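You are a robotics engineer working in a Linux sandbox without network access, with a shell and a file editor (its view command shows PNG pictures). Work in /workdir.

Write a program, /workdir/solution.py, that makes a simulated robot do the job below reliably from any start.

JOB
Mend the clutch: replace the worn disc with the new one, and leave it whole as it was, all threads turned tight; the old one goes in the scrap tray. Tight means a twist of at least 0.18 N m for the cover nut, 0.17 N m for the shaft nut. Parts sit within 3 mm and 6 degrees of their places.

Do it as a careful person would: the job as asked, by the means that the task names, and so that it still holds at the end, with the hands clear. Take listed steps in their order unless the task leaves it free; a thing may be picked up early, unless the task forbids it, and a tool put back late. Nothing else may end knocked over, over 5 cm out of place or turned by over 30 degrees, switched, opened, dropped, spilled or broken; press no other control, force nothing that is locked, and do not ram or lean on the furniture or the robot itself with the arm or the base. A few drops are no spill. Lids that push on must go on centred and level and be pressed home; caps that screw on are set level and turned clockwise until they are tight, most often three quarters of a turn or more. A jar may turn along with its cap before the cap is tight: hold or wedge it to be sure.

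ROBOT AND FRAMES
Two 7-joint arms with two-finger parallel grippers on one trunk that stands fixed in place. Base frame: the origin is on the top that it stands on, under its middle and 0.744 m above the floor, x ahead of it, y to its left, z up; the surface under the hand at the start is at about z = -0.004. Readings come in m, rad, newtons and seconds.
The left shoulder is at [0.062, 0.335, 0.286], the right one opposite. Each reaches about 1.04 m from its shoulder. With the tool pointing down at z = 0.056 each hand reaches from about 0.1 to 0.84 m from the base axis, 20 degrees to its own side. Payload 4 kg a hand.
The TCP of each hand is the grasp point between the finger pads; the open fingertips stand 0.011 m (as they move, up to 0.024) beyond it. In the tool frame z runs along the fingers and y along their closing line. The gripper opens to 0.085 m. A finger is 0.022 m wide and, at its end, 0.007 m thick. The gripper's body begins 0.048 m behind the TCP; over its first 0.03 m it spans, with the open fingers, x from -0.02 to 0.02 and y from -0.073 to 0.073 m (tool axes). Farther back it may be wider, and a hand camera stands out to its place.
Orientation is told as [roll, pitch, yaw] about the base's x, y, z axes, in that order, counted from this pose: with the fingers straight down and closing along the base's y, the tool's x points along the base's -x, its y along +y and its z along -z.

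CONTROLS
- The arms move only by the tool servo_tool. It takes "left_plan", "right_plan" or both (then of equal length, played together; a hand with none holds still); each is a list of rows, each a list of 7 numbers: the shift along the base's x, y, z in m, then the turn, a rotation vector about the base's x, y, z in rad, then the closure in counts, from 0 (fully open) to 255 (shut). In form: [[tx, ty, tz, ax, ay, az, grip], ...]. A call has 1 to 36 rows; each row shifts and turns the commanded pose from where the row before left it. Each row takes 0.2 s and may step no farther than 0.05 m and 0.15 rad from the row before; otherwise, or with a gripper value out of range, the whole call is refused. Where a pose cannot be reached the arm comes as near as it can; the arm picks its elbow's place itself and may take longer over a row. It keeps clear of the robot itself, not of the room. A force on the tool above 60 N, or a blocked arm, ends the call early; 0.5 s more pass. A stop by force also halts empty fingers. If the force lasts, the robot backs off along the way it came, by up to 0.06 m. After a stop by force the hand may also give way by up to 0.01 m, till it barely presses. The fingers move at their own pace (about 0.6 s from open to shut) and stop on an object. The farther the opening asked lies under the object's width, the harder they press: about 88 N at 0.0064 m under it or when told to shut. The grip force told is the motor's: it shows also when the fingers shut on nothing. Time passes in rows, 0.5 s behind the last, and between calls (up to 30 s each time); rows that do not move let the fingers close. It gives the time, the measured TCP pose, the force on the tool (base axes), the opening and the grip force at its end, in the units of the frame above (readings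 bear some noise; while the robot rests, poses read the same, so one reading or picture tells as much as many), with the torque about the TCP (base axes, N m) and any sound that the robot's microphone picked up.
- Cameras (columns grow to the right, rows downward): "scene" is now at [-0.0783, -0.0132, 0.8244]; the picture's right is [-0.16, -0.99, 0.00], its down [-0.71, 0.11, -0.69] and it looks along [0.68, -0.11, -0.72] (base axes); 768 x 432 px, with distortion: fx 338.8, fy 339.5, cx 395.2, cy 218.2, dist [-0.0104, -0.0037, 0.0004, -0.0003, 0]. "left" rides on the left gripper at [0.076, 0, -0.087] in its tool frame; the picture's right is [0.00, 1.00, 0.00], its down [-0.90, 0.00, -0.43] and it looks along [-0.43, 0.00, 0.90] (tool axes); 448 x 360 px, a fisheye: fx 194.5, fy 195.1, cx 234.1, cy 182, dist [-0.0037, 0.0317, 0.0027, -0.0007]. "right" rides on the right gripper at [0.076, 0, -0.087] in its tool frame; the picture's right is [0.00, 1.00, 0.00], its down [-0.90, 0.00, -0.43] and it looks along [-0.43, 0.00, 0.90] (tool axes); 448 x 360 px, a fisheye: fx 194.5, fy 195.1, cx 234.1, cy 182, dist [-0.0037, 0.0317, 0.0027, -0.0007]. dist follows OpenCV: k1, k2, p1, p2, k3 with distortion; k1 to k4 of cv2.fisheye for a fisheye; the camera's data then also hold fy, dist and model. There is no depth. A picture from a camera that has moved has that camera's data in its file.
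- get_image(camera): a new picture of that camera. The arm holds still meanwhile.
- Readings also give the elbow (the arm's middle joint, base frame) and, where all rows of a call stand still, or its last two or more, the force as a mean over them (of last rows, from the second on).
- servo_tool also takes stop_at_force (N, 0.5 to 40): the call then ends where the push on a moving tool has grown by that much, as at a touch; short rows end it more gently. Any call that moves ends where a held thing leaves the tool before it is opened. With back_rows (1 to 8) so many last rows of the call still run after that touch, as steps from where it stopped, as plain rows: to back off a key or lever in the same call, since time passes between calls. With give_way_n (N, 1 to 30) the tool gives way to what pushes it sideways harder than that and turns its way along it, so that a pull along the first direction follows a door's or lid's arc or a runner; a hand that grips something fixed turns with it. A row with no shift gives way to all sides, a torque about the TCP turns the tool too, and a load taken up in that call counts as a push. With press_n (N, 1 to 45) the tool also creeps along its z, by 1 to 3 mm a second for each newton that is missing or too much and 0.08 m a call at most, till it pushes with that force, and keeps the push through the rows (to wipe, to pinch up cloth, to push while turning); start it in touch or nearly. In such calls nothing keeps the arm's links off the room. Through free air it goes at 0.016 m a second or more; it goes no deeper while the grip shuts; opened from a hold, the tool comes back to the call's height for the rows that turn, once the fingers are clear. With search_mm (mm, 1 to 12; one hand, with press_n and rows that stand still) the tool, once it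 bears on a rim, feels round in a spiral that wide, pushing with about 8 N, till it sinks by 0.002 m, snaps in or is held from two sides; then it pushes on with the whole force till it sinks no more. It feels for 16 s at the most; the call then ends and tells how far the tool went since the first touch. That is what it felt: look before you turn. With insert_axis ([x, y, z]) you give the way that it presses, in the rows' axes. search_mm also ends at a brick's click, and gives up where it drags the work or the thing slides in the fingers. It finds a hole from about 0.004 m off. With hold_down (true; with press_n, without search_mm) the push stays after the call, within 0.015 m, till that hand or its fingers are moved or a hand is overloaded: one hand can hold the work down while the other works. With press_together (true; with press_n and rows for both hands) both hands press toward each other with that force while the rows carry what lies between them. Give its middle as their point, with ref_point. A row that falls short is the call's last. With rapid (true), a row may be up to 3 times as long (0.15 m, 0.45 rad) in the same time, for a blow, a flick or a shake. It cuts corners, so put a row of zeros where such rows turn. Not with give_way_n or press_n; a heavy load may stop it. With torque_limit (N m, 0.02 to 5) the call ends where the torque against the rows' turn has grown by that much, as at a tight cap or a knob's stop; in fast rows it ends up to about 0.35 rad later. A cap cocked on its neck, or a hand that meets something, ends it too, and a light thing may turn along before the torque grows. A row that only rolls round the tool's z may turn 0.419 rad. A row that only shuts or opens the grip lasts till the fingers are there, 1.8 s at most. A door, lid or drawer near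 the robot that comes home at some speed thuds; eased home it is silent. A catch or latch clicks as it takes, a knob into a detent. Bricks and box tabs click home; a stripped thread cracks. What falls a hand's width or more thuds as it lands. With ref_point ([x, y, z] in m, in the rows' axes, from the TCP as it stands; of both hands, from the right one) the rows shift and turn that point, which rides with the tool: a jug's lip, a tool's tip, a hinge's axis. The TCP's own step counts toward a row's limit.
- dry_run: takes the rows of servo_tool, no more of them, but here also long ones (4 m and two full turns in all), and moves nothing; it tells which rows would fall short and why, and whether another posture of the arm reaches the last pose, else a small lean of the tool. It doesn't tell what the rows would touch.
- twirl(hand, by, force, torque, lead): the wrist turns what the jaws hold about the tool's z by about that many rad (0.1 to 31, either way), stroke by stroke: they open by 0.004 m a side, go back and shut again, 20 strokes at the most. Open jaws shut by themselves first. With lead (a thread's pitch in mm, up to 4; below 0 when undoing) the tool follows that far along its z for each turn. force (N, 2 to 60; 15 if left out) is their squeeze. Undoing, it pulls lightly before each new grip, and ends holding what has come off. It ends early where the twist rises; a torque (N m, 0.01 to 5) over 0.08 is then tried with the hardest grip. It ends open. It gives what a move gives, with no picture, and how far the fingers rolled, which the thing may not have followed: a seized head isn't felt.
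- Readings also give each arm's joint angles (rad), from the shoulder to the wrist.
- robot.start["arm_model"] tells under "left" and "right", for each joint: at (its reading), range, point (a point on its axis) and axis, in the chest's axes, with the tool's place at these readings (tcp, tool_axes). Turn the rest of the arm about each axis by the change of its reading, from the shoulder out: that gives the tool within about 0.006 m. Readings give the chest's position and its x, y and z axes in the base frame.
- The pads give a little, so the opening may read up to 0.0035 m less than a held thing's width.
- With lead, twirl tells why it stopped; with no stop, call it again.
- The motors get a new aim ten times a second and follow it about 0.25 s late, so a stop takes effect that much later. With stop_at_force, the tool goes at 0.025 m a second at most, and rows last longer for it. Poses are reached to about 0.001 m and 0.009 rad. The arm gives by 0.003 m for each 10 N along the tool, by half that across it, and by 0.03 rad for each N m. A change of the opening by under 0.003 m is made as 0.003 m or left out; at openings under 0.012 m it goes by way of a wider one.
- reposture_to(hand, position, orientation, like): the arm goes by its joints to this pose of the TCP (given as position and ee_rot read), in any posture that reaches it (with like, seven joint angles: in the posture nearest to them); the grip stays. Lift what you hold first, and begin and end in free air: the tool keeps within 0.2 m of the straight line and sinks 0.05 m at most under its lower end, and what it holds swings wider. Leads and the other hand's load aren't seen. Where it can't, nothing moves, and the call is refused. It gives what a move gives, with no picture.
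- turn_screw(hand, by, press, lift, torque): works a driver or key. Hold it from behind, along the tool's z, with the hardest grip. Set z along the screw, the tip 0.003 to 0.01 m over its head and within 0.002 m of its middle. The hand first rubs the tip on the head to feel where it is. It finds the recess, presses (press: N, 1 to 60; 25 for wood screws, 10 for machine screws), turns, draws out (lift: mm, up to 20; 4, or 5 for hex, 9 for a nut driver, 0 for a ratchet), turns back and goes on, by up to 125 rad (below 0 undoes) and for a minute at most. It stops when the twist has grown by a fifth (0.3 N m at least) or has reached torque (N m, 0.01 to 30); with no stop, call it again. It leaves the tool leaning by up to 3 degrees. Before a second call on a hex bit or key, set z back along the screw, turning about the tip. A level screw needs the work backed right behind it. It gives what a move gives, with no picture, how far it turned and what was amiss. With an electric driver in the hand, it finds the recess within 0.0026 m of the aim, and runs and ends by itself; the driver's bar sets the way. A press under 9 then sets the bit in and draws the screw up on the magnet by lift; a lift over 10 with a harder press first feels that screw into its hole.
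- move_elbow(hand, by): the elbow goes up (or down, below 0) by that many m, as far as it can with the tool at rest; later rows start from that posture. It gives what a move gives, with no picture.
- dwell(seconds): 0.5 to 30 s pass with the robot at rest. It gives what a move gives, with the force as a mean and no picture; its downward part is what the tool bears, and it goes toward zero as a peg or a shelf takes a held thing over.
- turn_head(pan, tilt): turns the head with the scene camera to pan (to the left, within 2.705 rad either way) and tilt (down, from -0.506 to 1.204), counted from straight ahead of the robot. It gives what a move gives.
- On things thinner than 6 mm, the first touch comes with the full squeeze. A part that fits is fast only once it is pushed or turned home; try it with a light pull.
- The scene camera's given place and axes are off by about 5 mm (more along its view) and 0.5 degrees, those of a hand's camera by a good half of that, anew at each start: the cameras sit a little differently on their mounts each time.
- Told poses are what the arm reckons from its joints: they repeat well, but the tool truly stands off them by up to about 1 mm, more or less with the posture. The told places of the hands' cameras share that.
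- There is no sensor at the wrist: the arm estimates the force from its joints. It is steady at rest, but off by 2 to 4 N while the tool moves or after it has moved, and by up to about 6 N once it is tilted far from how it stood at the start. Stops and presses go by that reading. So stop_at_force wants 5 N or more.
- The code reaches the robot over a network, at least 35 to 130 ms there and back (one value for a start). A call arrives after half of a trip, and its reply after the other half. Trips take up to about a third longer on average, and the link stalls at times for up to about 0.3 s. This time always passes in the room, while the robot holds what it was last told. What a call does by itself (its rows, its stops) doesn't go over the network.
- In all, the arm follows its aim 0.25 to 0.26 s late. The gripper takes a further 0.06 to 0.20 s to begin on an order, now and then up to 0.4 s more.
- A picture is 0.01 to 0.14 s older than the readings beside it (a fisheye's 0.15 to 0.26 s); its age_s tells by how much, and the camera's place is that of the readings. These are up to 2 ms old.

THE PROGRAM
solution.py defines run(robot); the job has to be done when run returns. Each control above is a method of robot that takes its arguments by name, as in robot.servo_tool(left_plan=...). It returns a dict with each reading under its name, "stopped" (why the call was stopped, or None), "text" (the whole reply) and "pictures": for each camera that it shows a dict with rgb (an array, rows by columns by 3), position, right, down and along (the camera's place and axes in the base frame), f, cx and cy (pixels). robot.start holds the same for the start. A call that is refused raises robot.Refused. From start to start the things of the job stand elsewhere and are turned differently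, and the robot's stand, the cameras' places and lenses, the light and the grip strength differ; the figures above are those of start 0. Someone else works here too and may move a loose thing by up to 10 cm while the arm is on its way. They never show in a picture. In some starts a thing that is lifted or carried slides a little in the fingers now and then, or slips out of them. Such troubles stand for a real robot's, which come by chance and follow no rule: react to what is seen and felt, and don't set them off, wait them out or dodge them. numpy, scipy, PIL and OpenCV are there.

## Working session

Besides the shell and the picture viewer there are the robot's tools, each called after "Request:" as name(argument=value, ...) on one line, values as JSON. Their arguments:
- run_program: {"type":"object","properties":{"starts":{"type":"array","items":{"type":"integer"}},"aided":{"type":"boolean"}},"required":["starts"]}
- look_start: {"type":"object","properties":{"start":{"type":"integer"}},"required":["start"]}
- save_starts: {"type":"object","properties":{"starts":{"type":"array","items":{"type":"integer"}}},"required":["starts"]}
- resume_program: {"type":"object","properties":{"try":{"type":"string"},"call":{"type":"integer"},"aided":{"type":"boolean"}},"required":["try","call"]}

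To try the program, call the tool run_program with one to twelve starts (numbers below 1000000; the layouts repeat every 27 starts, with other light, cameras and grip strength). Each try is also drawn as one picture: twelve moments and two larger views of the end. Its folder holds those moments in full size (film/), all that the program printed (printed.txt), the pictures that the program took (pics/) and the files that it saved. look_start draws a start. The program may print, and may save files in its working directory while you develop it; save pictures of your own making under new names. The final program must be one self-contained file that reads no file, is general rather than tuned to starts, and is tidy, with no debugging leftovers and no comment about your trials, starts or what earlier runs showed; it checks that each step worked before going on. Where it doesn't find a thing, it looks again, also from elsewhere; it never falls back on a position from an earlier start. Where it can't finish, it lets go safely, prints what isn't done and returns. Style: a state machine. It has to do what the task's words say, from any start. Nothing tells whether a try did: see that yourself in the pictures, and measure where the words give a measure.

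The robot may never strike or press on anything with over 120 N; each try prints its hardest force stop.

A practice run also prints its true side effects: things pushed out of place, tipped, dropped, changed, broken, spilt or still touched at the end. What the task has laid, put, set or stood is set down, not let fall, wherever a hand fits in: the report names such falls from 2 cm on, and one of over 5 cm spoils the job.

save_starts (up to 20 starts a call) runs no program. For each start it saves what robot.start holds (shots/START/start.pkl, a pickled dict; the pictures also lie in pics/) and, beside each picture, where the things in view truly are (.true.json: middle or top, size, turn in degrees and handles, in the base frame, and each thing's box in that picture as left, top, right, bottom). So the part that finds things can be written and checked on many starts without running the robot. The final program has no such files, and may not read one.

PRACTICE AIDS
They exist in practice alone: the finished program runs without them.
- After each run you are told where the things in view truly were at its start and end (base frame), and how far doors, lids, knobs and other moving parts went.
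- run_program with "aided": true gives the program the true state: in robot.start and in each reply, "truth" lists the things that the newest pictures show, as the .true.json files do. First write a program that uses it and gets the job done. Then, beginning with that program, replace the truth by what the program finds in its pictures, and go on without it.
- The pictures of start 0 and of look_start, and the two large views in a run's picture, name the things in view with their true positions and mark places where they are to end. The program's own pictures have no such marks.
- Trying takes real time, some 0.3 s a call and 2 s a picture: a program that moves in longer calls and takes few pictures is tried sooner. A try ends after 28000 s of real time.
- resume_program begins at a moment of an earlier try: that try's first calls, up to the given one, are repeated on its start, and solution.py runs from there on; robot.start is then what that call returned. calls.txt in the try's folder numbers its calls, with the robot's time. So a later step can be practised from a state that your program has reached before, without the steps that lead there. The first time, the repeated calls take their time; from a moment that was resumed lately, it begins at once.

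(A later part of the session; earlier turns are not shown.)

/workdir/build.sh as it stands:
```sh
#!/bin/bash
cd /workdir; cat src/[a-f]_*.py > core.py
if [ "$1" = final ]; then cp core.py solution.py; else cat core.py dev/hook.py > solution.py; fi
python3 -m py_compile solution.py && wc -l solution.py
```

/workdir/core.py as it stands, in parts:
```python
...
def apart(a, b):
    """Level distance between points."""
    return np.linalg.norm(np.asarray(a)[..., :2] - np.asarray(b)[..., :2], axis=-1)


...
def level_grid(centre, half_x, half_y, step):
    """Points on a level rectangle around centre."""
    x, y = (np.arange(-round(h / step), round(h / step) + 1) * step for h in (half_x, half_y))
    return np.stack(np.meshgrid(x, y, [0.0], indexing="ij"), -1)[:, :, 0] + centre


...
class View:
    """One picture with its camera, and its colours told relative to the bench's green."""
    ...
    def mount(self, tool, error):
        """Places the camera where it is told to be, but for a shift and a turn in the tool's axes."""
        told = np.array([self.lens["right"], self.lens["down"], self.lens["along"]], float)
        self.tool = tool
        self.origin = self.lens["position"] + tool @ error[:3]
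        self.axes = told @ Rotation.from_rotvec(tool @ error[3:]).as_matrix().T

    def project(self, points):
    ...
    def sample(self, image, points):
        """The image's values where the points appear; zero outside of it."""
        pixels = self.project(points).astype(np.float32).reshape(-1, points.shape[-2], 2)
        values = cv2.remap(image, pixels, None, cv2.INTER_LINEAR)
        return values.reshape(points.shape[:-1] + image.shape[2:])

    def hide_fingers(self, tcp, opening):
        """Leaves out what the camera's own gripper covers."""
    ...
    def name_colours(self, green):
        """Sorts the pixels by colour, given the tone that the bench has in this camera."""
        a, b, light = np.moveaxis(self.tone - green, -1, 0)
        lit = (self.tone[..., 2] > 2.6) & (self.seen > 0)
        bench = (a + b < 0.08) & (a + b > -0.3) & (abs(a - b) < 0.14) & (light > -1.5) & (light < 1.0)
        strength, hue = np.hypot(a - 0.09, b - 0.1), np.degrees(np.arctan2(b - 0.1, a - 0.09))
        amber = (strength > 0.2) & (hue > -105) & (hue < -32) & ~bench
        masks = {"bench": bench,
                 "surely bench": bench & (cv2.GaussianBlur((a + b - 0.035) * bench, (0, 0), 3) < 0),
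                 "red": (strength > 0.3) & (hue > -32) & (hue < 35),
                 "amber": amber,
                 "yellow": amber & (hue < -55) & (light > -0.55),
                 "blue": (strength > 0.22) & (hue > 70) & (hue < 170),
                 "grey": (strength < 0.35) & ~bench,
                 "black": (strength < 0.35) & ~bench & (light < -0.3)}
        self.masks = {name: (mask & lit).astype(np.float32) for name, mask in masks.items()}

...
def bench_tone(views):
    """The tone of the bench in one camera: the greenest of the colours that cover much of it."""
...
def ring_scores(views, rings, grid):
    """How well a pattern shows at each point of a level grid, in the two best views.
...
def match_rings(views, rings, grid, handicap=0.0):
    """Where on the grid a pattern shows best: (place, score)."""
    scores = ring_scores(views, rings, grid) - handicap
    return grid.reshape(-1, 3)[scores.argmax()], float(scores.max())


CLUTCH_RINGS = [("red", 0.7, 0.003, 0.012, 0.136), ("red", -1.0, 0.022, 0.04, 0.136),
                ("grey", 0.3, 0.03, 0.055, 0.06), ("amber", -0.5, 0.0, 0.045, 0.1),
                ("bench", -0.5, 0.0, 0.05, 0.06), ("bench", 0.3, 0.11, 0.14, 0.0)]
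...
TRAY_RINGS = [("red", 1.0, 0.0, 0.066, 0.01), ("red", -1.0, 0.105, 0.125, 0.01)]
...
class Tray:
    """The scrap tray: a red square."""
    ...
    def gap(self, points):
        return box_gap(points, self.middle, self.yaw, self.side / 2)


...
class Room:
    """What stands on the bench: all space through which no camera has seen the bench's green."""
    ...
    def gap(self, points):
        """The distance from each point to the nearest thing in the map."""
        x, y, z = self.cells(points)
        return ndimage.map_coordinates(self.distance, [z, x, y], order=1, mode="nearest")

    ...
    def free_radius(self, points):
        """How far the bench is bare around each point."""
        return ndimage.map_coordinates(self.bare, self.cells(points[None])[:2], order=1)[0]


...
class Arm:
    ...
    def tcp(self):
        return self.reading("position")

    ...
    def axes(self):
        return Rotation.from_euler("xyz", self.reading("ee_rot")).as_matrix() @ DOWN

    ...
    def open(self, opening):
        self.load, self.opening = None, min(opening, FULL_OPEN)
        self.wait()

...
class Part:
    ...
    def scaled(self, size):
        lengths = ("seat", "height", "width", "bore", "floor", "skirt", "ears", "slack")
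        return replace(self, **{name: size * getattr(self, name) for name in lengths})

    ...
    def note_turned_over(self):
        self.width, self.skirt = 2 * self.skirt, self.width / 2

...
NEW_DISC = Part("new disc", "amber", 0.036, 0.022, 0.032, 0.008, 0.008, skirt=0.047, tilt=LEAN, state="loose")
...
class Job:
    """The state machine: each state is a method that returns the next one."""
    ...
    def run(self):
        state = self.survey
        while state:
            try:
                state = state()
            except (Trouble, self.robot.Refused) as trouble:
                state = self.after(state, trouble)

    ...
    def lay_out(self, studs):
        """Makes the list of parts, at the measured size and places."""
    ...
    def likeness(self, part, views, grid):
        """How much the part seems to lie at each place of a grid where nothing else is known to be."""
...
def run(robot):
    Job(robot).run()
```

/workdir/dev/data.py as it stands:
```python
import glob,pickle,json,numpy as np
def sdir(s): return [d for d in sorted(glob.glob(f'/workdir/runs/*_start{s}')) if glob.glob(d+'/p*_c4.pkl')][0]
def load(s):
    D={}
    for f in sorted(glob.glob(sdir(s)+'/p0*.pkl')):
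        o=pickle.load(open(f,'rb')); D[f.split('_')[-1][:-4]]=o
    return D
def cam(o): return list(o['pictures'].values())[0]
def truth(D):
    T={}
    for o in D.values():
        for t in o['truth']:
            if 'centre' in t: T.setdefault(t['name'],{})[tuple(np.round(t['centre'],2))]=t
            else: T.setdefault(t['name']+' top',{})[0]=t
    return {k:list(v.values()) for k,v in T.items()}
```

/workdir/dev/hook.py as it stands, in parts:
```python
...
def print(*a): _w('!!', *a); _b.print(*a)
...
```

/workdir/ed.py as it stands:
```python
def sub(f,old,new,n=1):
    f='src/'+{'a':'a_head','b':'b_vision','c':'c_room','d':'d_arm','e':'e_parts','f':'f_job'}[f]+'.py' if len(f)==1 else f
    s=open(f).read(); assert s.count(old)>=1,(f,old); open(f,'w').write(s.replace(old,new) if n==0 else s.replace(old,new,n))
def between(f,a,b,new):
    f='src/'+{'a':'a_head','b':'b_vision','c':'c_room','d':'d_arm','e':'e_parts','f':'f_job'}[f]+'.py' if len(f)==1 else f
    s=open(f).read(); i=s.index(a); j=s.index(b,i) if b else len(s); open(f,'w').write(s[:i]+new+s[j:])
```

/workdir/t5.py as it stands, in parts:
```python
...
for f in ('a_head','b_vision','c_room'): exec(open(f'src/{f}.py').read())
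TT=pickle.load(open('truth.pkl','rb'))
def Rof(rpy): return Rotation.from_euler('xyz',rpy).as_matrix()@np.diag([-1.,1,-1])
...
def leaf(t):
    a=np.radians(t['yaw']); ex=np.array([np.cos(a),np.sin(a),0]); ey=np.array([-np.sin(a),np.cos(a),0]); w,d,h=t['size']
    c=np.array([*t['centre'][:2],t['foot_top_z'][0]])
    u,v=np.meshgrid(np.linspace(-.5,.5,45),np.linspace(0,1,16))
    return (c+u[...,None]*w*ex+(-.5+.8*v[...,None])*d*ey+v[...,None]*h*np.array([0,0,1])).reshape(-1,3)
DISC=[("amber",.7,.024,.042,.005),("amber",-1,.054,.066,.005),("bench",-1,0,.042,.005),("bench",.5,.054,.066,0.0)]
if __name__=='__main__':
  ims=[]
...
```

```bash
cd /workdir && cat > pv.py <<'E'
"""views from a run's pics folder (final builds have no rec.pkl)"""
import json,glob,sys,re
from PIL import Image
exec(open('/workdir/core.py').read())
CAM=np.array([[0,1,0],[-.903,0,-.43],[-.43,0,.903]])
def view(f,opening=.085):
    p=json.load(open(f[:-4]+'.json')); p['rgb']=np.array(Image.open(f).convert('RGB')); p['position']=np.array(p['position']); p.setdefault('model','x'); v=View(p); v.cam=f[:-4].split('_')[-1]; v.n=int(f.split('/')[-1].split('_')[0])
    if v.cam!='scene':
        T=v.axes.T@CAM; v.tcp=p['position']-T@[.076,0,-.087]; v.mount(T,np.zeros(6)); v.hide_fingers(v.tcp,opening)
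    return v
def files(run): return sorted(glob.glob(f'/workdir/runs/{run}/pics/*.png'),key=lambda f:int(f.split('/')[-1].split('_')[0]))[3:]
def survey(run):
    V=[view(f) for f in files(run)[:12]]; green={c:bench_tone([w for w in V if w.cam==c]) for c in('scene','left','right')}
    for v in V: v.name_colours(green[v.cam])
    found=[match_rings(V,r,level_grid([.5,0,0],.6,.85,.005)) for r in(CLUTCH_RINGS,NEW_DISC.scaled(.96).rings,TRAY_RINGS)]
    ax,d,t=(p for p,_ in found)
    return V,green,found,Room(V,[(ax,.11),(d,.065),(t,.11)])
def drawroom(R,marks=(),k=4):
    im=np.dstack([255-np.clip(R.top*800,0,255)]*3).astype(np.uint8); im[(R.bare>0)&(R.top==0)]=(170,220,170); im[(R.bare>.045)]=(120,200,120)
    im=cv2.resize(im[::-1,::-1],None,fx=k,fy=k,interpolation=0); px=lambda p:(int((.95-p[1])*100*k+k/2),int((1.15-p[0])*100*k+k/2))
    for p,r,c in marks: cv2.circle(im,px(p),int(r*100*k),c,1 if r>.008 else -1)
    return im
def crop(v,p,half,px=150,im=None):
    u=v.project(np.array(p,float)); h=half*v.lens['f']/np.linalg.norm(p-v.origin); k=px/2/h
    return cv2.warpAffine(v.lens['rgb'][...,::-1] if im is None else im,np.array([[k,0,px/2-k*u[0]],[0,k,px/2-k*u[1]]]),(px,px),flags=cv2.INTER_CUBIC)
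def sheet(ims,cols,f='/workdir/v/a.png'):
    ims=ims+[ims[0]*0]*(-len(ims)%cols); cv2.imwrite(f,np.vstack([np.hstack(ims[i:i+cols]) for i in range(0,len(ims),cols)]))
E
cat > t40.py <<'E'
from pv import *
V,green,found,R=survey('035_start152'); print(found,green)
im=drawroom(R,[(found[0][0],.09,(0,0,0)),(found[1][0],.047,(255,0,0)),(found[2][0],.075,(0,0,255))])
v=V[8]; a=v.lens['rgb'][...,::-1].copy(); b=a.copy(); b[v.masks['surely bench']>0]=(0,255,0)
side=cv2.resize(np.vstack([a,b]),(324,im.shape[0]))
cv2.imwrite('v/a.png',np.hstack([im,side]))
E
python3 t40.py
```

```text
[(array([ 0.68 , -0.275,  0.   ]), 1.0907886028289795), (array([0.73, 0.15, 0.  ]), 1.1988024711608887), (array([ 0.75, -0.04,  0.  ]), 0.9990941286087036)] {'scene': array([-0.15984595, -0.07970386,  4.403328  ], dtype=float32), 'left': array([-0.1135674 , -0.22557029,  4.4838476 ], dtype=float32), 'right': array([-0.14259204, -0.08107191,  4.3233814 ], dtype=float32)}
```

View /workdir/v/a.png

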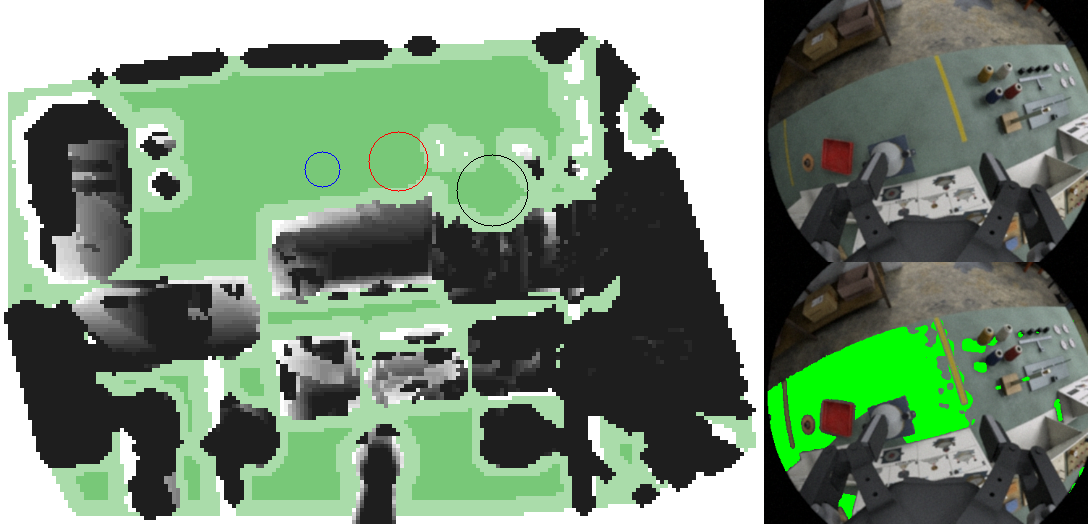

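```bash
cd /workdir && cat > t41.py <<'E'
from pv import *
V,green,found,R=survey(sys.argv[1]); ims=[]
for i in (8,7,1):
    v=V[i]; a,b,l=np.moveaxis(v.tone-green[v.cam],-1,0)
    cm=lambda x,lo,hi:cv2.applyColorMap(np.clip((x-lo)/(hi-lo)*255,0,255).astype('uint8'),cv2.COLORMAP_JET)
    ims+=[cv2.resize(x,(400,320)) for x in(v.lens['rgb'][...,::-1],cm(cv2.GaussianBlur(a+b,(0,0),1.5),-.1,.3),cm(cv2.GaussianBlur(a-b,(0,0),1.5),-.2,.2))]
sheet(ims,3)
for p in [(.9,.3),(.9,0),(.9,-.3),(.9,-.55),(.7,-.55),(1.05,-.8),(.1,-.3),(.1,-.6),(.1,.3)]:
    print(p,[ (v.cam[0],)+tuple(np.round([t[0]+t[1],t[0]-t[1],t[2]],2).tolist()) for v in (V[1],V[3],V[7],V[8]) for t in [(np.median(v.sample(v.tone,level_grid([*p,0],.02,.02,.004)).reshape(-1,3),axis=0)-green[v.cam]).astype(float)] if t[2]>-1.5])
E
python3 t41.py 035_start152
```

```text
(0.9, 0.3) [('s', -0.01, -0.01, 0.06), ('l', 0.0, -0.01, 0.08), ('r', -0.03, 0.01, -0.07), ('r', -0.03, 0.02, -0.09)]
(0.9, 0) [('s', 0.01, -0.01, 0.25), ('l', 0.05, -0.01, 0.29), ('r', -0.01, -0.02, 0.09), ('r', -0.02, -0.01, 0.06)]
(0.9, -0.3) [('s', 0.04, -0.0, 0.41), ('l', 0.07, -0.01, 0.44), ('r', 0.01, 0.0, 0.28), ('r', -0.01, -0.0, 0.24)]
(0.9, -0.55) [('s', 0.03, 0.02, 0.5), ('r', -0.13, 0.4, 0.43), ('r', -0.14, 0.38, 0.4)]
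(0.7, -0.55) [('s', 0.12, 0.15, 0.5), ('r', 0.05, 0.01, 0.38), ('r', 0.03, 0.0, 0.37)]
(1.05, -0.8) [('r', 0.05, 0.01, 0.54), ('r', 0.06, 0.0, 0.53)]
(0.1, -0.3) [('s', 0.12, 0.03, -0.03), ('r', 0.25, -0.0, -0.18)]
(0.1, -0.6) [('s', 0.21, 0.01, 0.52), ('r', 0.24, -0.01, -0.24)]
(0.1, 0.3) [('s', 0.14, -0.05, -0.31), ('r', 0.25, -0.02, -0.84)]
```

View /workdir/v/a.png

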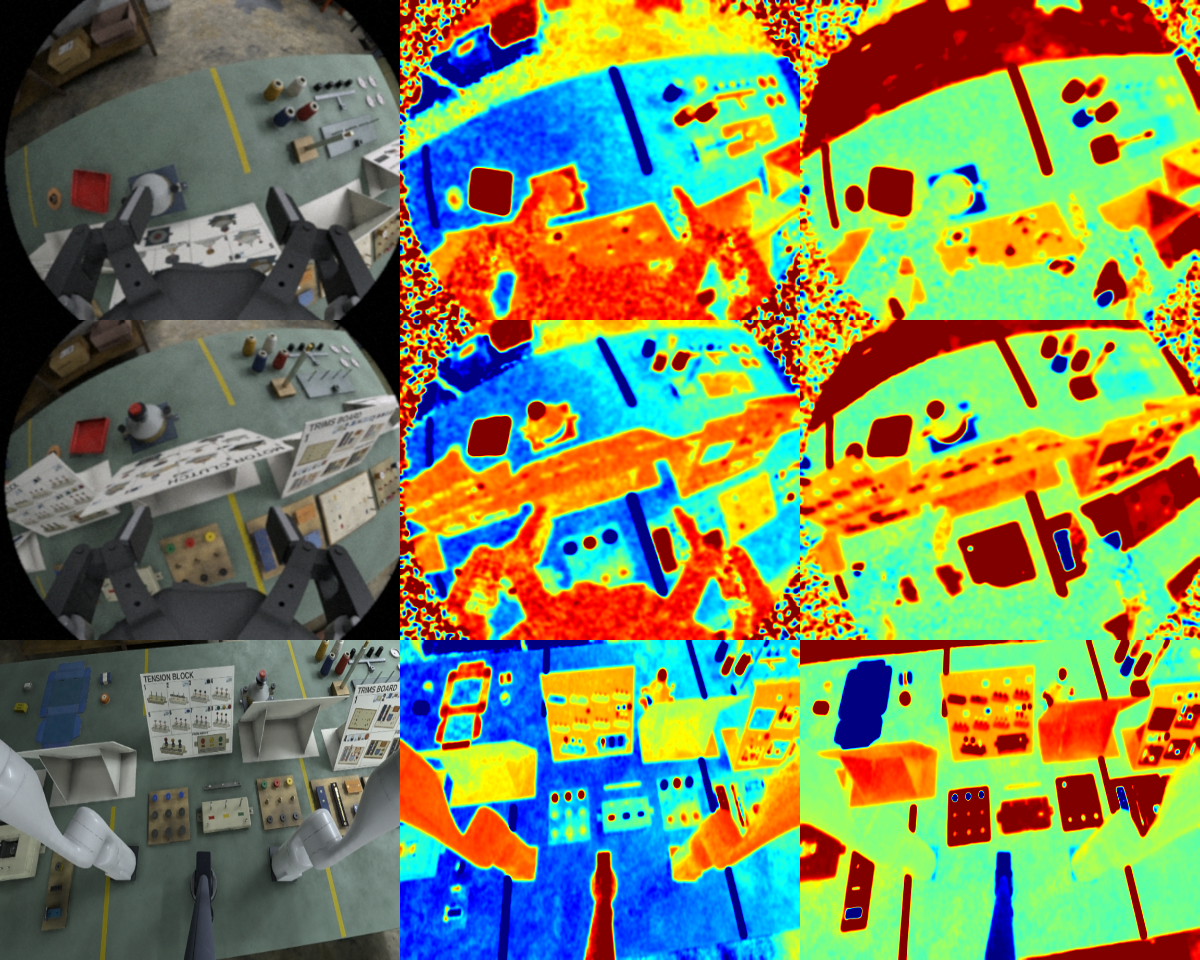

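```bash
cd /workdir && ls runs | cut -d_ -f1 | uniq -c | tr '\n' ' '; nproc; python3 - <<'E'
s=open('/workdir/t5.py').read(); print(s[s.index('def Rof'):s.index('DISC=')])
E
cat > t42.py <<'E'
import warnings; warnings.simplefilter('ignore')
from pv import *
import pickle,os
TT=pickle.load(open('truth.pkl','rb'))
src=open('t5.py').read(); exec(src[src.index('def Rof'):src.index('DISC=')])
def one(run):
    n=int(run.split('start')[1]); T=TT[n%27]
    V,green,found,R=survey(run)
    LP=np.vstack([leaf(t) for t in T['leaflet']]); LP=LP[(abs(LP[:,1])<.8)&(apart(LP,found[0][0])>.12)]
    g=R.gap(LP); reach=(abs(R.floor[...,1])<.8)&(R.floor[...,0]>.1)&(R.floor[...,0]<1)
    return run,(R.top*reach).sum()/10,((R.bare>.045)&reach).sum()/100,g.max()*1000,(g>.012).mean()*100,min(s for _,s in found)
if __name__=='__main__':
    from multiprocessing import Pool
    runs=[f[5:] for p in('017','020','023','031','035') for f in sorted(glob.glob(f'runs/{p}_*')) if len(files(f[5:]))>=12]
    with Pool(2) as P: r=P.map(one,runs)
    pickle.dump(r,open(sys.argv[1],'wb'))
E
time python3 t42.py /tmp/m0.pkl; python3 -c "
import pickle,numpy as np
r=pickle.load(open('/tmp/m0.pkl','rb')); print(len(r))
for x in sorted(r,key=lambda x:-x[1])[:8]: print(x[0],np.round(x[1:],1))
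print(np.median([x[1:] for x in r],axis=0))
for x in sorted(r,key=lambda x:-x[3])[:6]: print(x[0],np.round(x[1:],1))"
```

```text
      1 002       1 004       1 005       1 006       1 007       1 008       3 009      12 010      12 011       4 012       3 013       3 014       3 015       6 016      12 017       1 018       1 019      12 020       1 021       1 022       8 023       6 024       1 025       1 026       1 027       1 028       1 029       1 030      12 031      10 032       1 033       1 034      12 035 2
def Rof(rpy): return Rotation.from_euler('xyz',rpy).as_matrix()@np.diag([-1.,1,-1])
def views_of(s):
    D=load(s); V={}; 
    for k,o in D.items():
        name=list(o['pictures'])[0]; v=V[k]=View(cam(o)); v.name=name
        if name!='scene':
            p=o['pose']; v.tcp=np.array(p[name+'_position']); v.R=Rof(p[name+'_ee_rot']); v.mount(v.R,np.zeros(6)); v.hide_fingers(v.tcp,p[name+'_opening'])
    for name in('scene','left','right'):
        g=bench_tone([v for k,v in V.items() if v.name==name and k[0]!='c'])
        for v in V.values():
            if v.name==name: v.name_colours(g)
    return V
def leaf(t):
    a=np.radians(t['yaw']); ex=np.array([np.cos(a),np.sin(a),0]); ey=np.array([-np.sin(a),np.cos(a),0]); w,d,h=t['size']
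    c=np.array([*t['centre'][:2],t['foot_top_z'][0]])
    u,v=np.meshgrid(np.linspace(-.5,.5,45),np.linspace(0,1,16))
    return (c+u[...,None]*w*ex+(-.5+.8*v[...,None])*d*ey+v[...,None]*h*np.array([0,0,1])).reshape(-1,3)

56
031_start82 [182.3  40.6   8.2   0.    1. ]
035_start155 [176.5  41.9  10.2   0.    1. ]
035_start152 [175.1  32.8   9.5   0.    1. ]
017_start37 [165.2  37.9   4.7   0.    1. ]
020_start53 [164.5  43.7  13.1   0.    1. ]
017_start28 [162.9  39.6  13.8   0.    1. ]
020_start44 [162.6  41.    9.5   0.    1. ]
031_start97 [162.   46.2   9.4   0.    1. ]
[1.48768500e+02 4.64300000e+01 1.21763598e+01 4.63284912e-02
 1.00000000e+00]
020_start50 [133.5  50.9  27.    0.4   1. ]
023_start50 [133.8  51.4  22.3   0.4   1. ]
023_start36 [148.7  49.5  20.2   0.2   1. ]
020_start33 [1.499e+02 4.850e+01 1.950e+01 1.000e-01 1.000e+00]
023_start33 [1.493e+02 4.840e+01 1.920e+01 1.000e-01 1.000e+00]
020_start51 [129.2  46.5  17.8   0.2   1. ]
real	1m0.253s
user	1m52.209s
sys	0m2.985s
```

```bash
cd /workdir && python3 - <<'E'
exec(open('ed.py').read())
sub('b','''        bench = (a + b < 0.08) & (a + b > -0.3) & (abs(a - b) < 0.14) & (light > -1.5) & (light < 1.0)
''','''        sheen = 0.12 * np.clip(light, 0.0, 0.55) * (abs(a - b) < 0.06)      # the bench is paler where it shines
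        bench = (a + b < 0.08 + 0.6 * sheen) & (a + b > -0.3) & (abs(a - b) < 0.14) & (light > -1.5) & (light < 1.0)
''')
sub('b','(a + b - 0.035) * bench','(a + b - 0.035 - sheen) * bench')
E
./build.sh final; python3 t42.py /tmp/m1.pkl; cat > cmpm.py <<'E'
import pickle,numpy as np,sys
np.set_printoptions(suppress=True)
r0=pickle.load(open(sys.argv[1],'rb')); r1=pickle.load(open(sys.argv[2],'rb'))
Z=list(zip(r0,r1))
for k in (lambda z:-z[0][1],lambda z:-z[1][1],lambda z:-z[1][3],lambda z:z[1][2]):
    for a,b in sorted(Z,key=k)[:5]: print(a[0],np.round(a[1:],1),np.round(b[1:],1))
    print()
print(np.median([x[1:] for x in r0],axis=0),np.median([x[1:] for x in r1],axis=0))
E
python3 cmpm.py /tmp/m0.pkl /tmp/m1.pkl; python3 t40.py >/dev/null
```

```text
1620 solution.py
031_start82 [182.3  40.6   8.2   0.    1. ] [171.   41.2   9.1   0.    1. ]
035_start155 [176.5  41.9  10.2   0.    1. ] [165.4  43.6  10.2   0.    1. ]
035_start152 [175.1  32.8   9.5   0.    1. ] [150.2  41.1  18.8   0.2   1. ]
017_start37 [165.2  37.9   4.7   0.    1. ] [163.7  38.7   5.3   0.    1. ]
020_start53 [164.5  43.7  13.1   0.    1. ] [163.6  43.8  13.7   0.1   1. ]

031_start82 [182.3  40.6   8.2   0.    1. ] [171.   41.2   9.1   0.    1. ]
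035_start155 [176.5  41.9  10.2   0.    1. ] [165.4  43.6  10.2   0.    1. ]
017_start37 [165.2  37.9   4.7   0.    1. ] [163.7  38.7   5.3   0.    1. ]
020_start53 [164.5  43.7  13.1   0.    1. ] [163.6  43.8  13.7   0.1   1. ]
017_start28 [162.9  39.6  13.8   0.    1. ] [161.2  39.8  13.8   0.    1. ]

020_start50 [133.5  50.9  27.    0.4   1. ] [132.5  51.1  27.    0.5   1. ]
023_start50 [133.8  51.4  22.3   0.4   1. ] [132.9  51.6  27.    0.5   1. ]
023_start36 [148.7  49.5  20.2   0.2   1. ] [148.   49.8  20.7   0.2   1. ]
031_start97 [162.   46.2   9.4   0.    1. ] [153.1  47.1  19.8   0.6   1. ]
020_start33 [149.9  48.5  19.5   0.1   1. ] [149.1  49.3  19.5   0.1   1. ]

017_start37 [165.2  37.9   4.7   0.    1. ] [163.7  38.7   5.3   0.    1. ]
017_start28 [162.9  39.6  13.8   0.    1. ] [161.2  39.8  13.8   0.    1. ]
035_start152 [175.1  32.8   9.5   0.    1. ] [150.2  41.1  18.8   0.2   1. ]
020_start41 [152.1  41.    9.3   0.    1. ] [151.3  41.1   9.3   0.    1. ]
031_start82 [182.3  40.6   8.2   0.    1. ] [171.   41.2   9.1   0.    1. ]

[148.7685      46.43        12.17635979   0.04632849   1.        ] [147.252       46.78        13.23252153   0.04705887   1.        ]
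```

View /workdir/v/a.png

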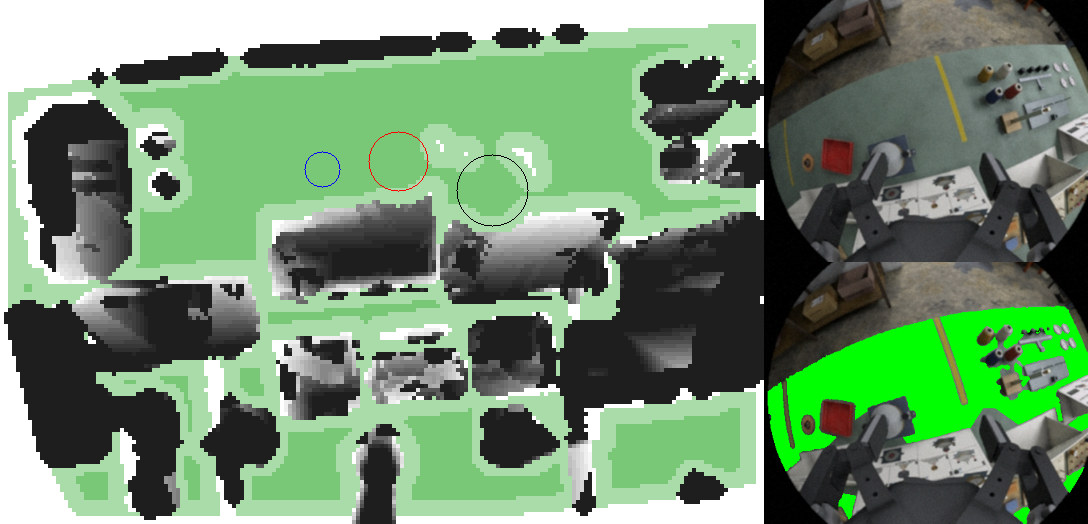

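```bash
cd /workdir && cat > t43.py <<'E'
from t42 import *
ims=[]
for run in sys.argv[1:]:
    V,green,found,R=survey(run); T=TT[int(run.split('start')[1])%27]
    LP=np.vstack([leaf(t) for t in T['leaflet']]); LP=LP[(abs(LP[:,1])<.8)]; bad=LP[R.gap(LP)>.012]; print(run,bad.round(2).tolist()[:6])
    ims.append(drawroom(R,[(found[0][0],.09,(0,0,0)),(found[1][0],.047,(255,0,0)),(found[2][0],.075,(0,0,255))]+[(p,.007,(0,0,255)) for p in bad],3))
sheet(ims,2)
E
python3 t43.py 031_start82 035_start155 031_start97 017_start37
```

```text
031_start82 []
035_start155 []
031_start97 [[0.43, 0.78, 0.22], [0.41, 0.75, 0.23], [0.42, 0.76, 0.23], [0.42, 0.77, 0.23], [0.4, 0.73, 0.25], [0.4, 0.74, 0.25]]
017_start37 []
```

View /workdir/v/a.png

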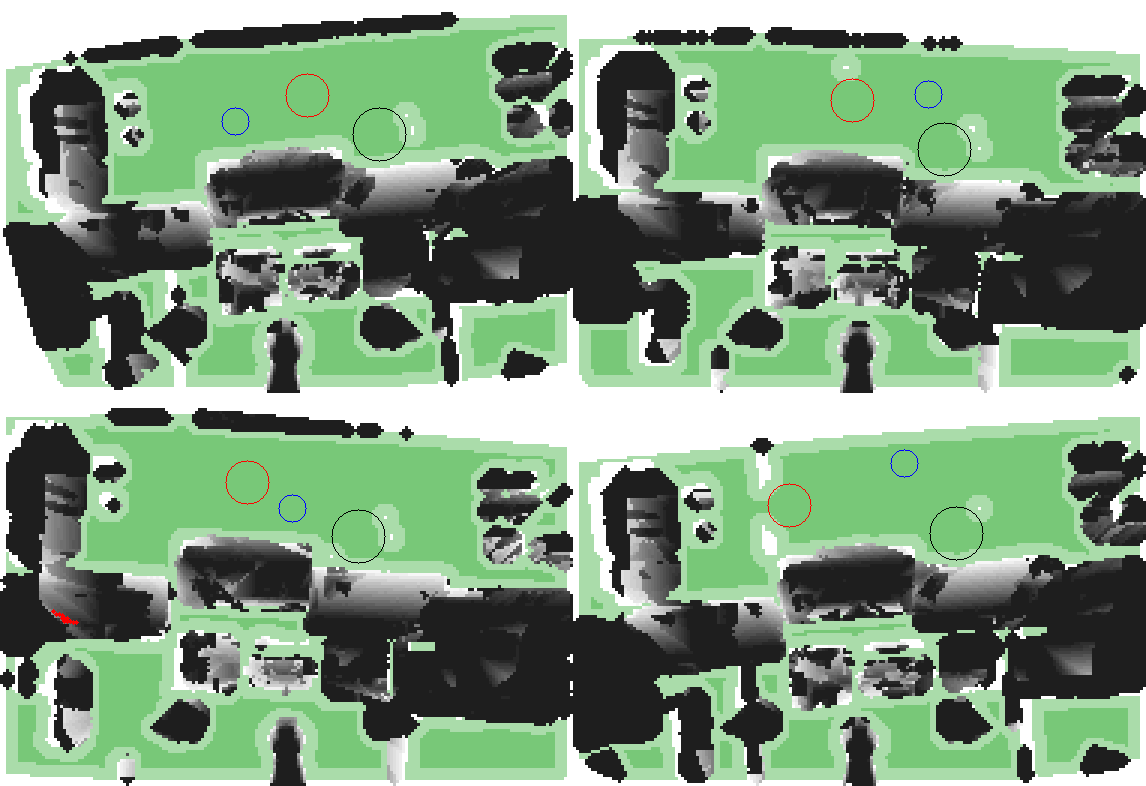

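```bash
cd /workdir && cat > t44.py <<'E'
from pv import *
run='035_start139'; V,green,found,R=survey(run)
F=files(run); print(len(F))
for f in F[-62:]:
    v=view(f); print(v.n,v.cam[0],v.tcp.round(2),end=' | ')
E
python3 t44.py; grep -n "" runs/035_start139/calls.txt | awk '{print $4}' | sort | uniq -c
```

```text
115
620 r [ 0.75 -0.15  0.36] | 625 r [ 0.75 -0.03  0.36] | 629 r [ 0.63 -0.09  0.36] | 633 r [ 0.82 -0.09  0.36] | 637 r [ 0.75 -0.32  0.36] | 642 r [ 0.81 -0.05  0.08] | 649 r [ 0.74 -0.14  0.36] | 653 r [ 0.75 -0.01  0.36] | 657 r [ 0.63 -0.08  0.36] | 661 r [ 0.82 -0.07  0.36] | 665 r [ 0.74 -0.3   0.36] | 673 l [0.74 0.22 0.36] | 680 r [ 0.83 -0.07  0.08] | 687 r [ 0.76 -0.16  0.36] | 691 r [ 0.76 -0.03  0.36] | 695 r [ 0.64 -0.1   0.36] | 700 r [ 0.82 -0.1   0.36] | 704 r [ 0.76 -0.32  0.36] | 708 r [0.75 0.12 0.36] | 713 r [ 0.86 -0.08  0.08] | 720 r [ 0.79 -0.17  0.36] | 724 r [ 0.79 -0.04  0.36] | 728 r [ 0.67 -0.11  0.36] | 732 r [ 0.82 -0.1   0.36] | 736 r [ 0.78 -0.33  0.36] | 740 r [0.76 0.1  0.36] | 746 r [ 0.84 -0.01  0.08] | 753 r [ 0.77 -0.1   0.36] | 757 r [0.77 0.02 0.36] | 761 r [ 0.65 -0.04  0.36] | 765 r [ 0.83 -0.04  0.36] | 769 r [ 0.77 -0.27  0.36] | 776 l [0.77 0.25 0.36] | 784 r [ 0.82 -0.03  0.08] | 791 r [ 0.75 -0.12  0.36] | 795 r [0.76 0.01 0.36] | 799 r [ 0.64 -0.06  0.36] | 803 r [ 0.83 -0.05  0.36] | 807 r [ 0.75 -0.28  0.36] | 814 l [0.75 0.23 0.36] | 822 r [ 0.86 -0.02  0.08] | 829 r [ 0.79 -0.11  0.36] | 833 r [0.79 0.02 0.36] | 837 r [ 0.67 -0.05  0.36] | 841 r [ 0.83 -0.04  0.36] | 845 r [ 0.79 -0.27  0.36] | 852 l [0.78 0.25 0.36] | 860 r [ 0.87 -0.02  0.08] | 867 r [ 0.8  -0.11  0.36] | 871 r [0.8  0.02 0.36] | 875 r [ 0.69 -0.05  0.36] | 879 r [ 0.83 -0.05  0.36] | 883 r [ 0.8  -0.28  0.36] | 891 l [0.8  0.24 0.36] |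 898 r [ 0.88 -0.06  0.08] | 906 r [ 0.81 -0.14  0.36] | 910 r [ 0.81 -0.02  0.36] | 914 r [ 0.69 -0.08  0.36] | 918 r [ 0.82 -0.08  0.36] | 922 r [ 0.81 -0.31  0.36] | 926 r [0.75 0.11 0.36] | 931 r [ 0.87 -0.07  0.08] |     115 get_image
     11 move_elbow
      2 reposture_to
    746 servo_tool
      2 turn_head
```

```bash
cd /workdir && cat > t44.py <<'E'
from pv import *
run='035_start139'; V,green,found,R=survey(run)
F=files(run); W=[view(f) for f in F[-82:-57]]
for v in W: print(v.n,v.cam[0],v.tcp.round(2),end=' | ')
ims=[]
for v in W[-16:]:
    im=v.lens['rgb'][...,::-1].copy(); cv2.putText(im,str(v.n),(5,25),0,.8,(0,255,255),2); ims.append(cv2.resize(im,(320,257)))
sheet(ims,4)
E
python3 t44.py
```

```text
478 r [ 0.76 -0.44  0.11] | 490 r [ 0.76 -0.44  0.06] | 496 r [ 0.67 -0.27  0.21] | 506 r [ 0.64 -0.58  0.09] | 518 r [ 0.64 -0.58  0.03] | 540 r [ 0.6  -0.4   0.36] | 544 r [ 0.6  -0.28  0.36] | 549 r [ 0.48 -0.34  0.36] | 553 r [ 0.72 -0.34  0.36] | 557 r [ 0.6  -0.56  0.36] | 562 r [ 0.66 -0.43  0.09] | 573 r [ 0.66 -0.43  0.03] | 583 r [ 0.58 -0.48  0.36] | 588 r [ 0.58 -0.36  0.36] | 592 r [ 0.46 -0.42  0.36] | 596 r [ 0.7  -0.42  0.36] | 600 r [ 0.59 -0.64  0.36] | 604 r [ 0.58 -0.2   0.36] | 608 r [ 0.36 -0.28  0.36] | 613 r [ 0.82 -0.07  0.09] | 620 r [ 0.75 -0.15  0.36] | 625 r [ 0.75 -0.03  0.36] | 629 r [ 0.63 -0.09  0.36] | 633 r [ 0.82 -0.09  0.36] | 637 r [ 0.75 -0.32  0.36] | 
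```

View /workdir/v/a.png

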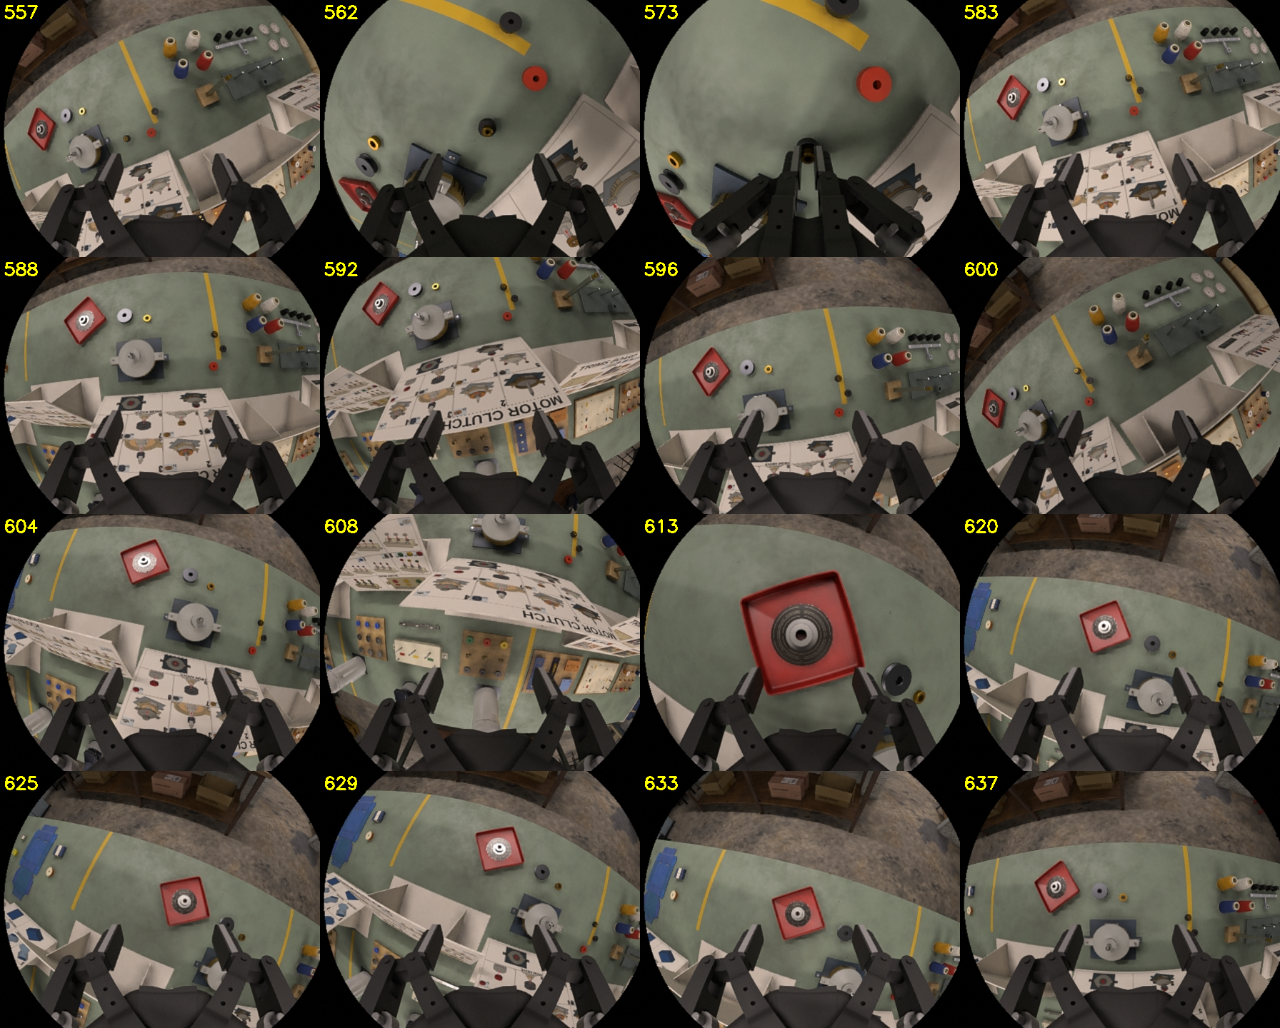

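```bash
cd /workdir && cat > t45.py <<'E'
from pv import *
np.set_printoptions(suppress=True,precision=2)
run='035_start139'; V,green,found,R=survey(run)
class Rb: start={h+k:[0,0,0] for h in('left','right') for k in('_position','_ee_rot')}
J=Job(Rb); J.room=R; J.views=V; J.size=.151/.16; J.axis=np.array([.674,-.267,0.]); J.new_disc.place=found[1][0]
J.lay_out(np.array([[.676,-.343,0],[.672,-.192,0]])); J.tray=Tray(np.array([.857,-.044,0]),.14,np.radians(126))
for p,pl in zip(J.parts,[(.641,-.521),(.841,-.219),(.821,-.3),None,(.756,-.535),None,None,(.855,-.044)]):
    if pl: p.place=np.array([*pl,0]); p.state='loose'
J.parts[7].state='scrapped'; nut=J.parts[3]; nut.state='lost'
A={int(f.split('/')[-1][:3]):f for f in files(run)}
def go(ns,true,around):
    W=[view(A[n]) for n in ns]
    for v in W: v.name_colours(green[v.cam])
    grid=level_grid(np.array([*around,0]),.6,.6,.003); near=apart(grid,true)<.015
    for k in range(1,len(W)+1):
        s=J.likeness(nut,W[:k],grid)-.25*apart(grid,around); o=np.where(apart(grid,true)<.03,-9,s)
        print(k,'true %.2f'%s[near].max(),'other %.2f'%o.max(),grid.reshape(-1,3)[o.argmax()][:2],'thr %.2f'%(1.12-.07*k),[round(float(ring_scores(W[:k],l.rings,grid)[near].max()),2) for l in nut.attitudes],'bare',R.free_radius(np.array([*true,0])).round(3))
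    return W
W1=go([540,544,549,553,557],(.655,-.43),(.676,-.343))
nut.note_turned_over(); W2=go([583,588,592,596,600,604,608],(.702,-.56),(.66,-.43))
ims=[]
for W,t in((W1,(.655,-.43,.01)),(W2,(.702,-.56,.01))):
    for v in W[:5]:
        m=np.dstack([v.masks['black'],v.masks['bench'],v.masks['amber']]).astype('uint8')*255; ims+=[crop(v,np.array(t),.05,125),crop(v,np.array(t),.05,125,m)]
sheet(ims,10)
E
python3 t45.py
```

```text
1 true 0.80 other 0.77 [ 0.7  -0.57] thr 1.05 [0.81, 0.92] bare 0.095
2 true 0.78 other 0.76 [ 0.7  -0.56] thr 0.98 [0.8, 0.89] bare 0.095
3 true 0.81 other 0.77 [ 0.7  -0.57] thr 0.91 [0.83, 0.9] bare 0.095
4 true 0.81 other 0.77 [ 0.7  -0.57] thr 0.84 [0.83, 0.9] bare 0.095
5 true 0.81 other 0.77 [ 0.7  -0.57] thr 0.77 [0.83, 0.9] bare 0.095
1 true 0.77 other 0.73 [ 0.78 -0.09] thr 1.05 [0.67, 0.91] bare 0.136
2 true 0.78 other 0.53 [ 0.8  -0.11] thr 0.98 [0.61, 0.92] bare 0.136
3 true 0.79 other 0.63 [ 0.82 -0.24] thr 0.91 [0.65, 0.92] bare 0.136
4 true 0.79 other 0.63 [ 0.82 -0.24] thr 0.84 [0.65, 0.92] bare 0.136
5 true 0.79 other 0.67 [ 0.82 -0.06] thr 0.77 [0.7, 0.92] bare 0.136
6 true 0.81 other 0.67 [ 0.82 -0.06] thr 0.70 [0.7, 0.95] bare 0.136
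7 true 0.81 other 0.67 [ 0.82 -0.06] thr 0.63 [0.7, 0.95] bare 0.136
```

View /workdir/v/a.png

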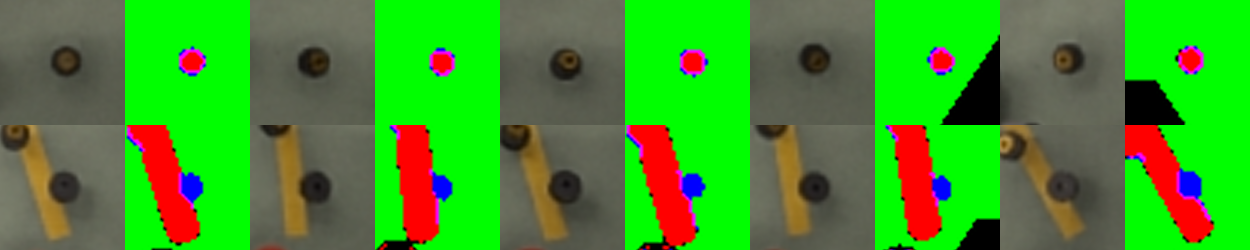

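```bash
cd /workdir && sed -i 's/None,(.756,-.535),None/None,(.702,-.56),None/; s/608\],(.702,-.56)/608],(.756,-.535)/; s/(W2,(.702,-.56,.01))/(W2,(.756,-.535,.01))/' t45.py && sed -i "s/,'bare',R.free_radius/,'was',[round(float(ring_scores(V,l.rings,grid)[near].max()),2) for l in nut.attitudes],'bare',R.free_radius/" t45.py && python3 t45.py; ls t*.py ev*.py; grep -l "likeness" *.py
```

```text
1 true 0.80 other 0.65 [ 0.77 -0.07] thr 1.05 [0.81, 0.92] was [0.34, 0.52] bare 0.095
2 true 0.78 other 0.51 [ 0.09 -0.02] thr 0.98 [0.8, 0.89] was [0.34, 0.52] bare 0.095
3 true 0.81 other 0.51 [ 0.09 -0.02] thr 0.91 [0.83, 0.9] was [0.34, 0.52] bare 0.095
4 true 0.81 other 0.54 [ 0.83 -0.15] thr 0.84 [0.83, 0.9] was [0.34, 0.52] bare 0.095
5 true 0.81 other 0.69 [ 0.82 -0.06] thr 0.77 [0.83, 0.9] was [0.34, 0.52] bare 0.095
1 true 0.44 other 0.73 [ 0.78 -0.09] thr 1.05 [0.48, 0.58] was [0.41, 0.41] bare 0.139
2 true 0.45 other 0.53 [ 0.8  -0.11] thr 0.98 [0.48, 0.52] was [0.41, 0.41] bare 0.139
3 true 0.45 other 0.63 [ 0.82 -0.24] thr 0.91 [0.48, 0.53] was [0.41, 0.41] bare 0.139
4 true 0.45 other 0.63 [ 0.82 -0.24] thr 0.84 [0.48, 0.53] was [0.41, 0.41] bare 0.139
5 true 0.45 other 0.67 [ 0.82 -0.06] thr 0.77 [0.48, 0.53] was [0.41, 0.41] bare 0.139
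6 true 0.45 other 0.67 [ 0.82 -0.06] thr 0.70 [0.48, 0.53] was [0.41, 0.41] bare 0.139
7 true 0.45 other 0.67 [ 0.82 -0.06] thr 0.63 [0.48, 0.53] was [0.41, 0.41] bare 0.139
ev.py
ev1.py
t1.py
t2.py
t20.py
t21.py
t3.py
t30.py
t4.py
t40.py
t41.py
t42.py
t43.py
t44.py
t45.py
t5.py
t6.py
t7.py
t8.py
tw.py
tw2.py
tx.py
core.py
ev1.py
solution.py
t45.py
```

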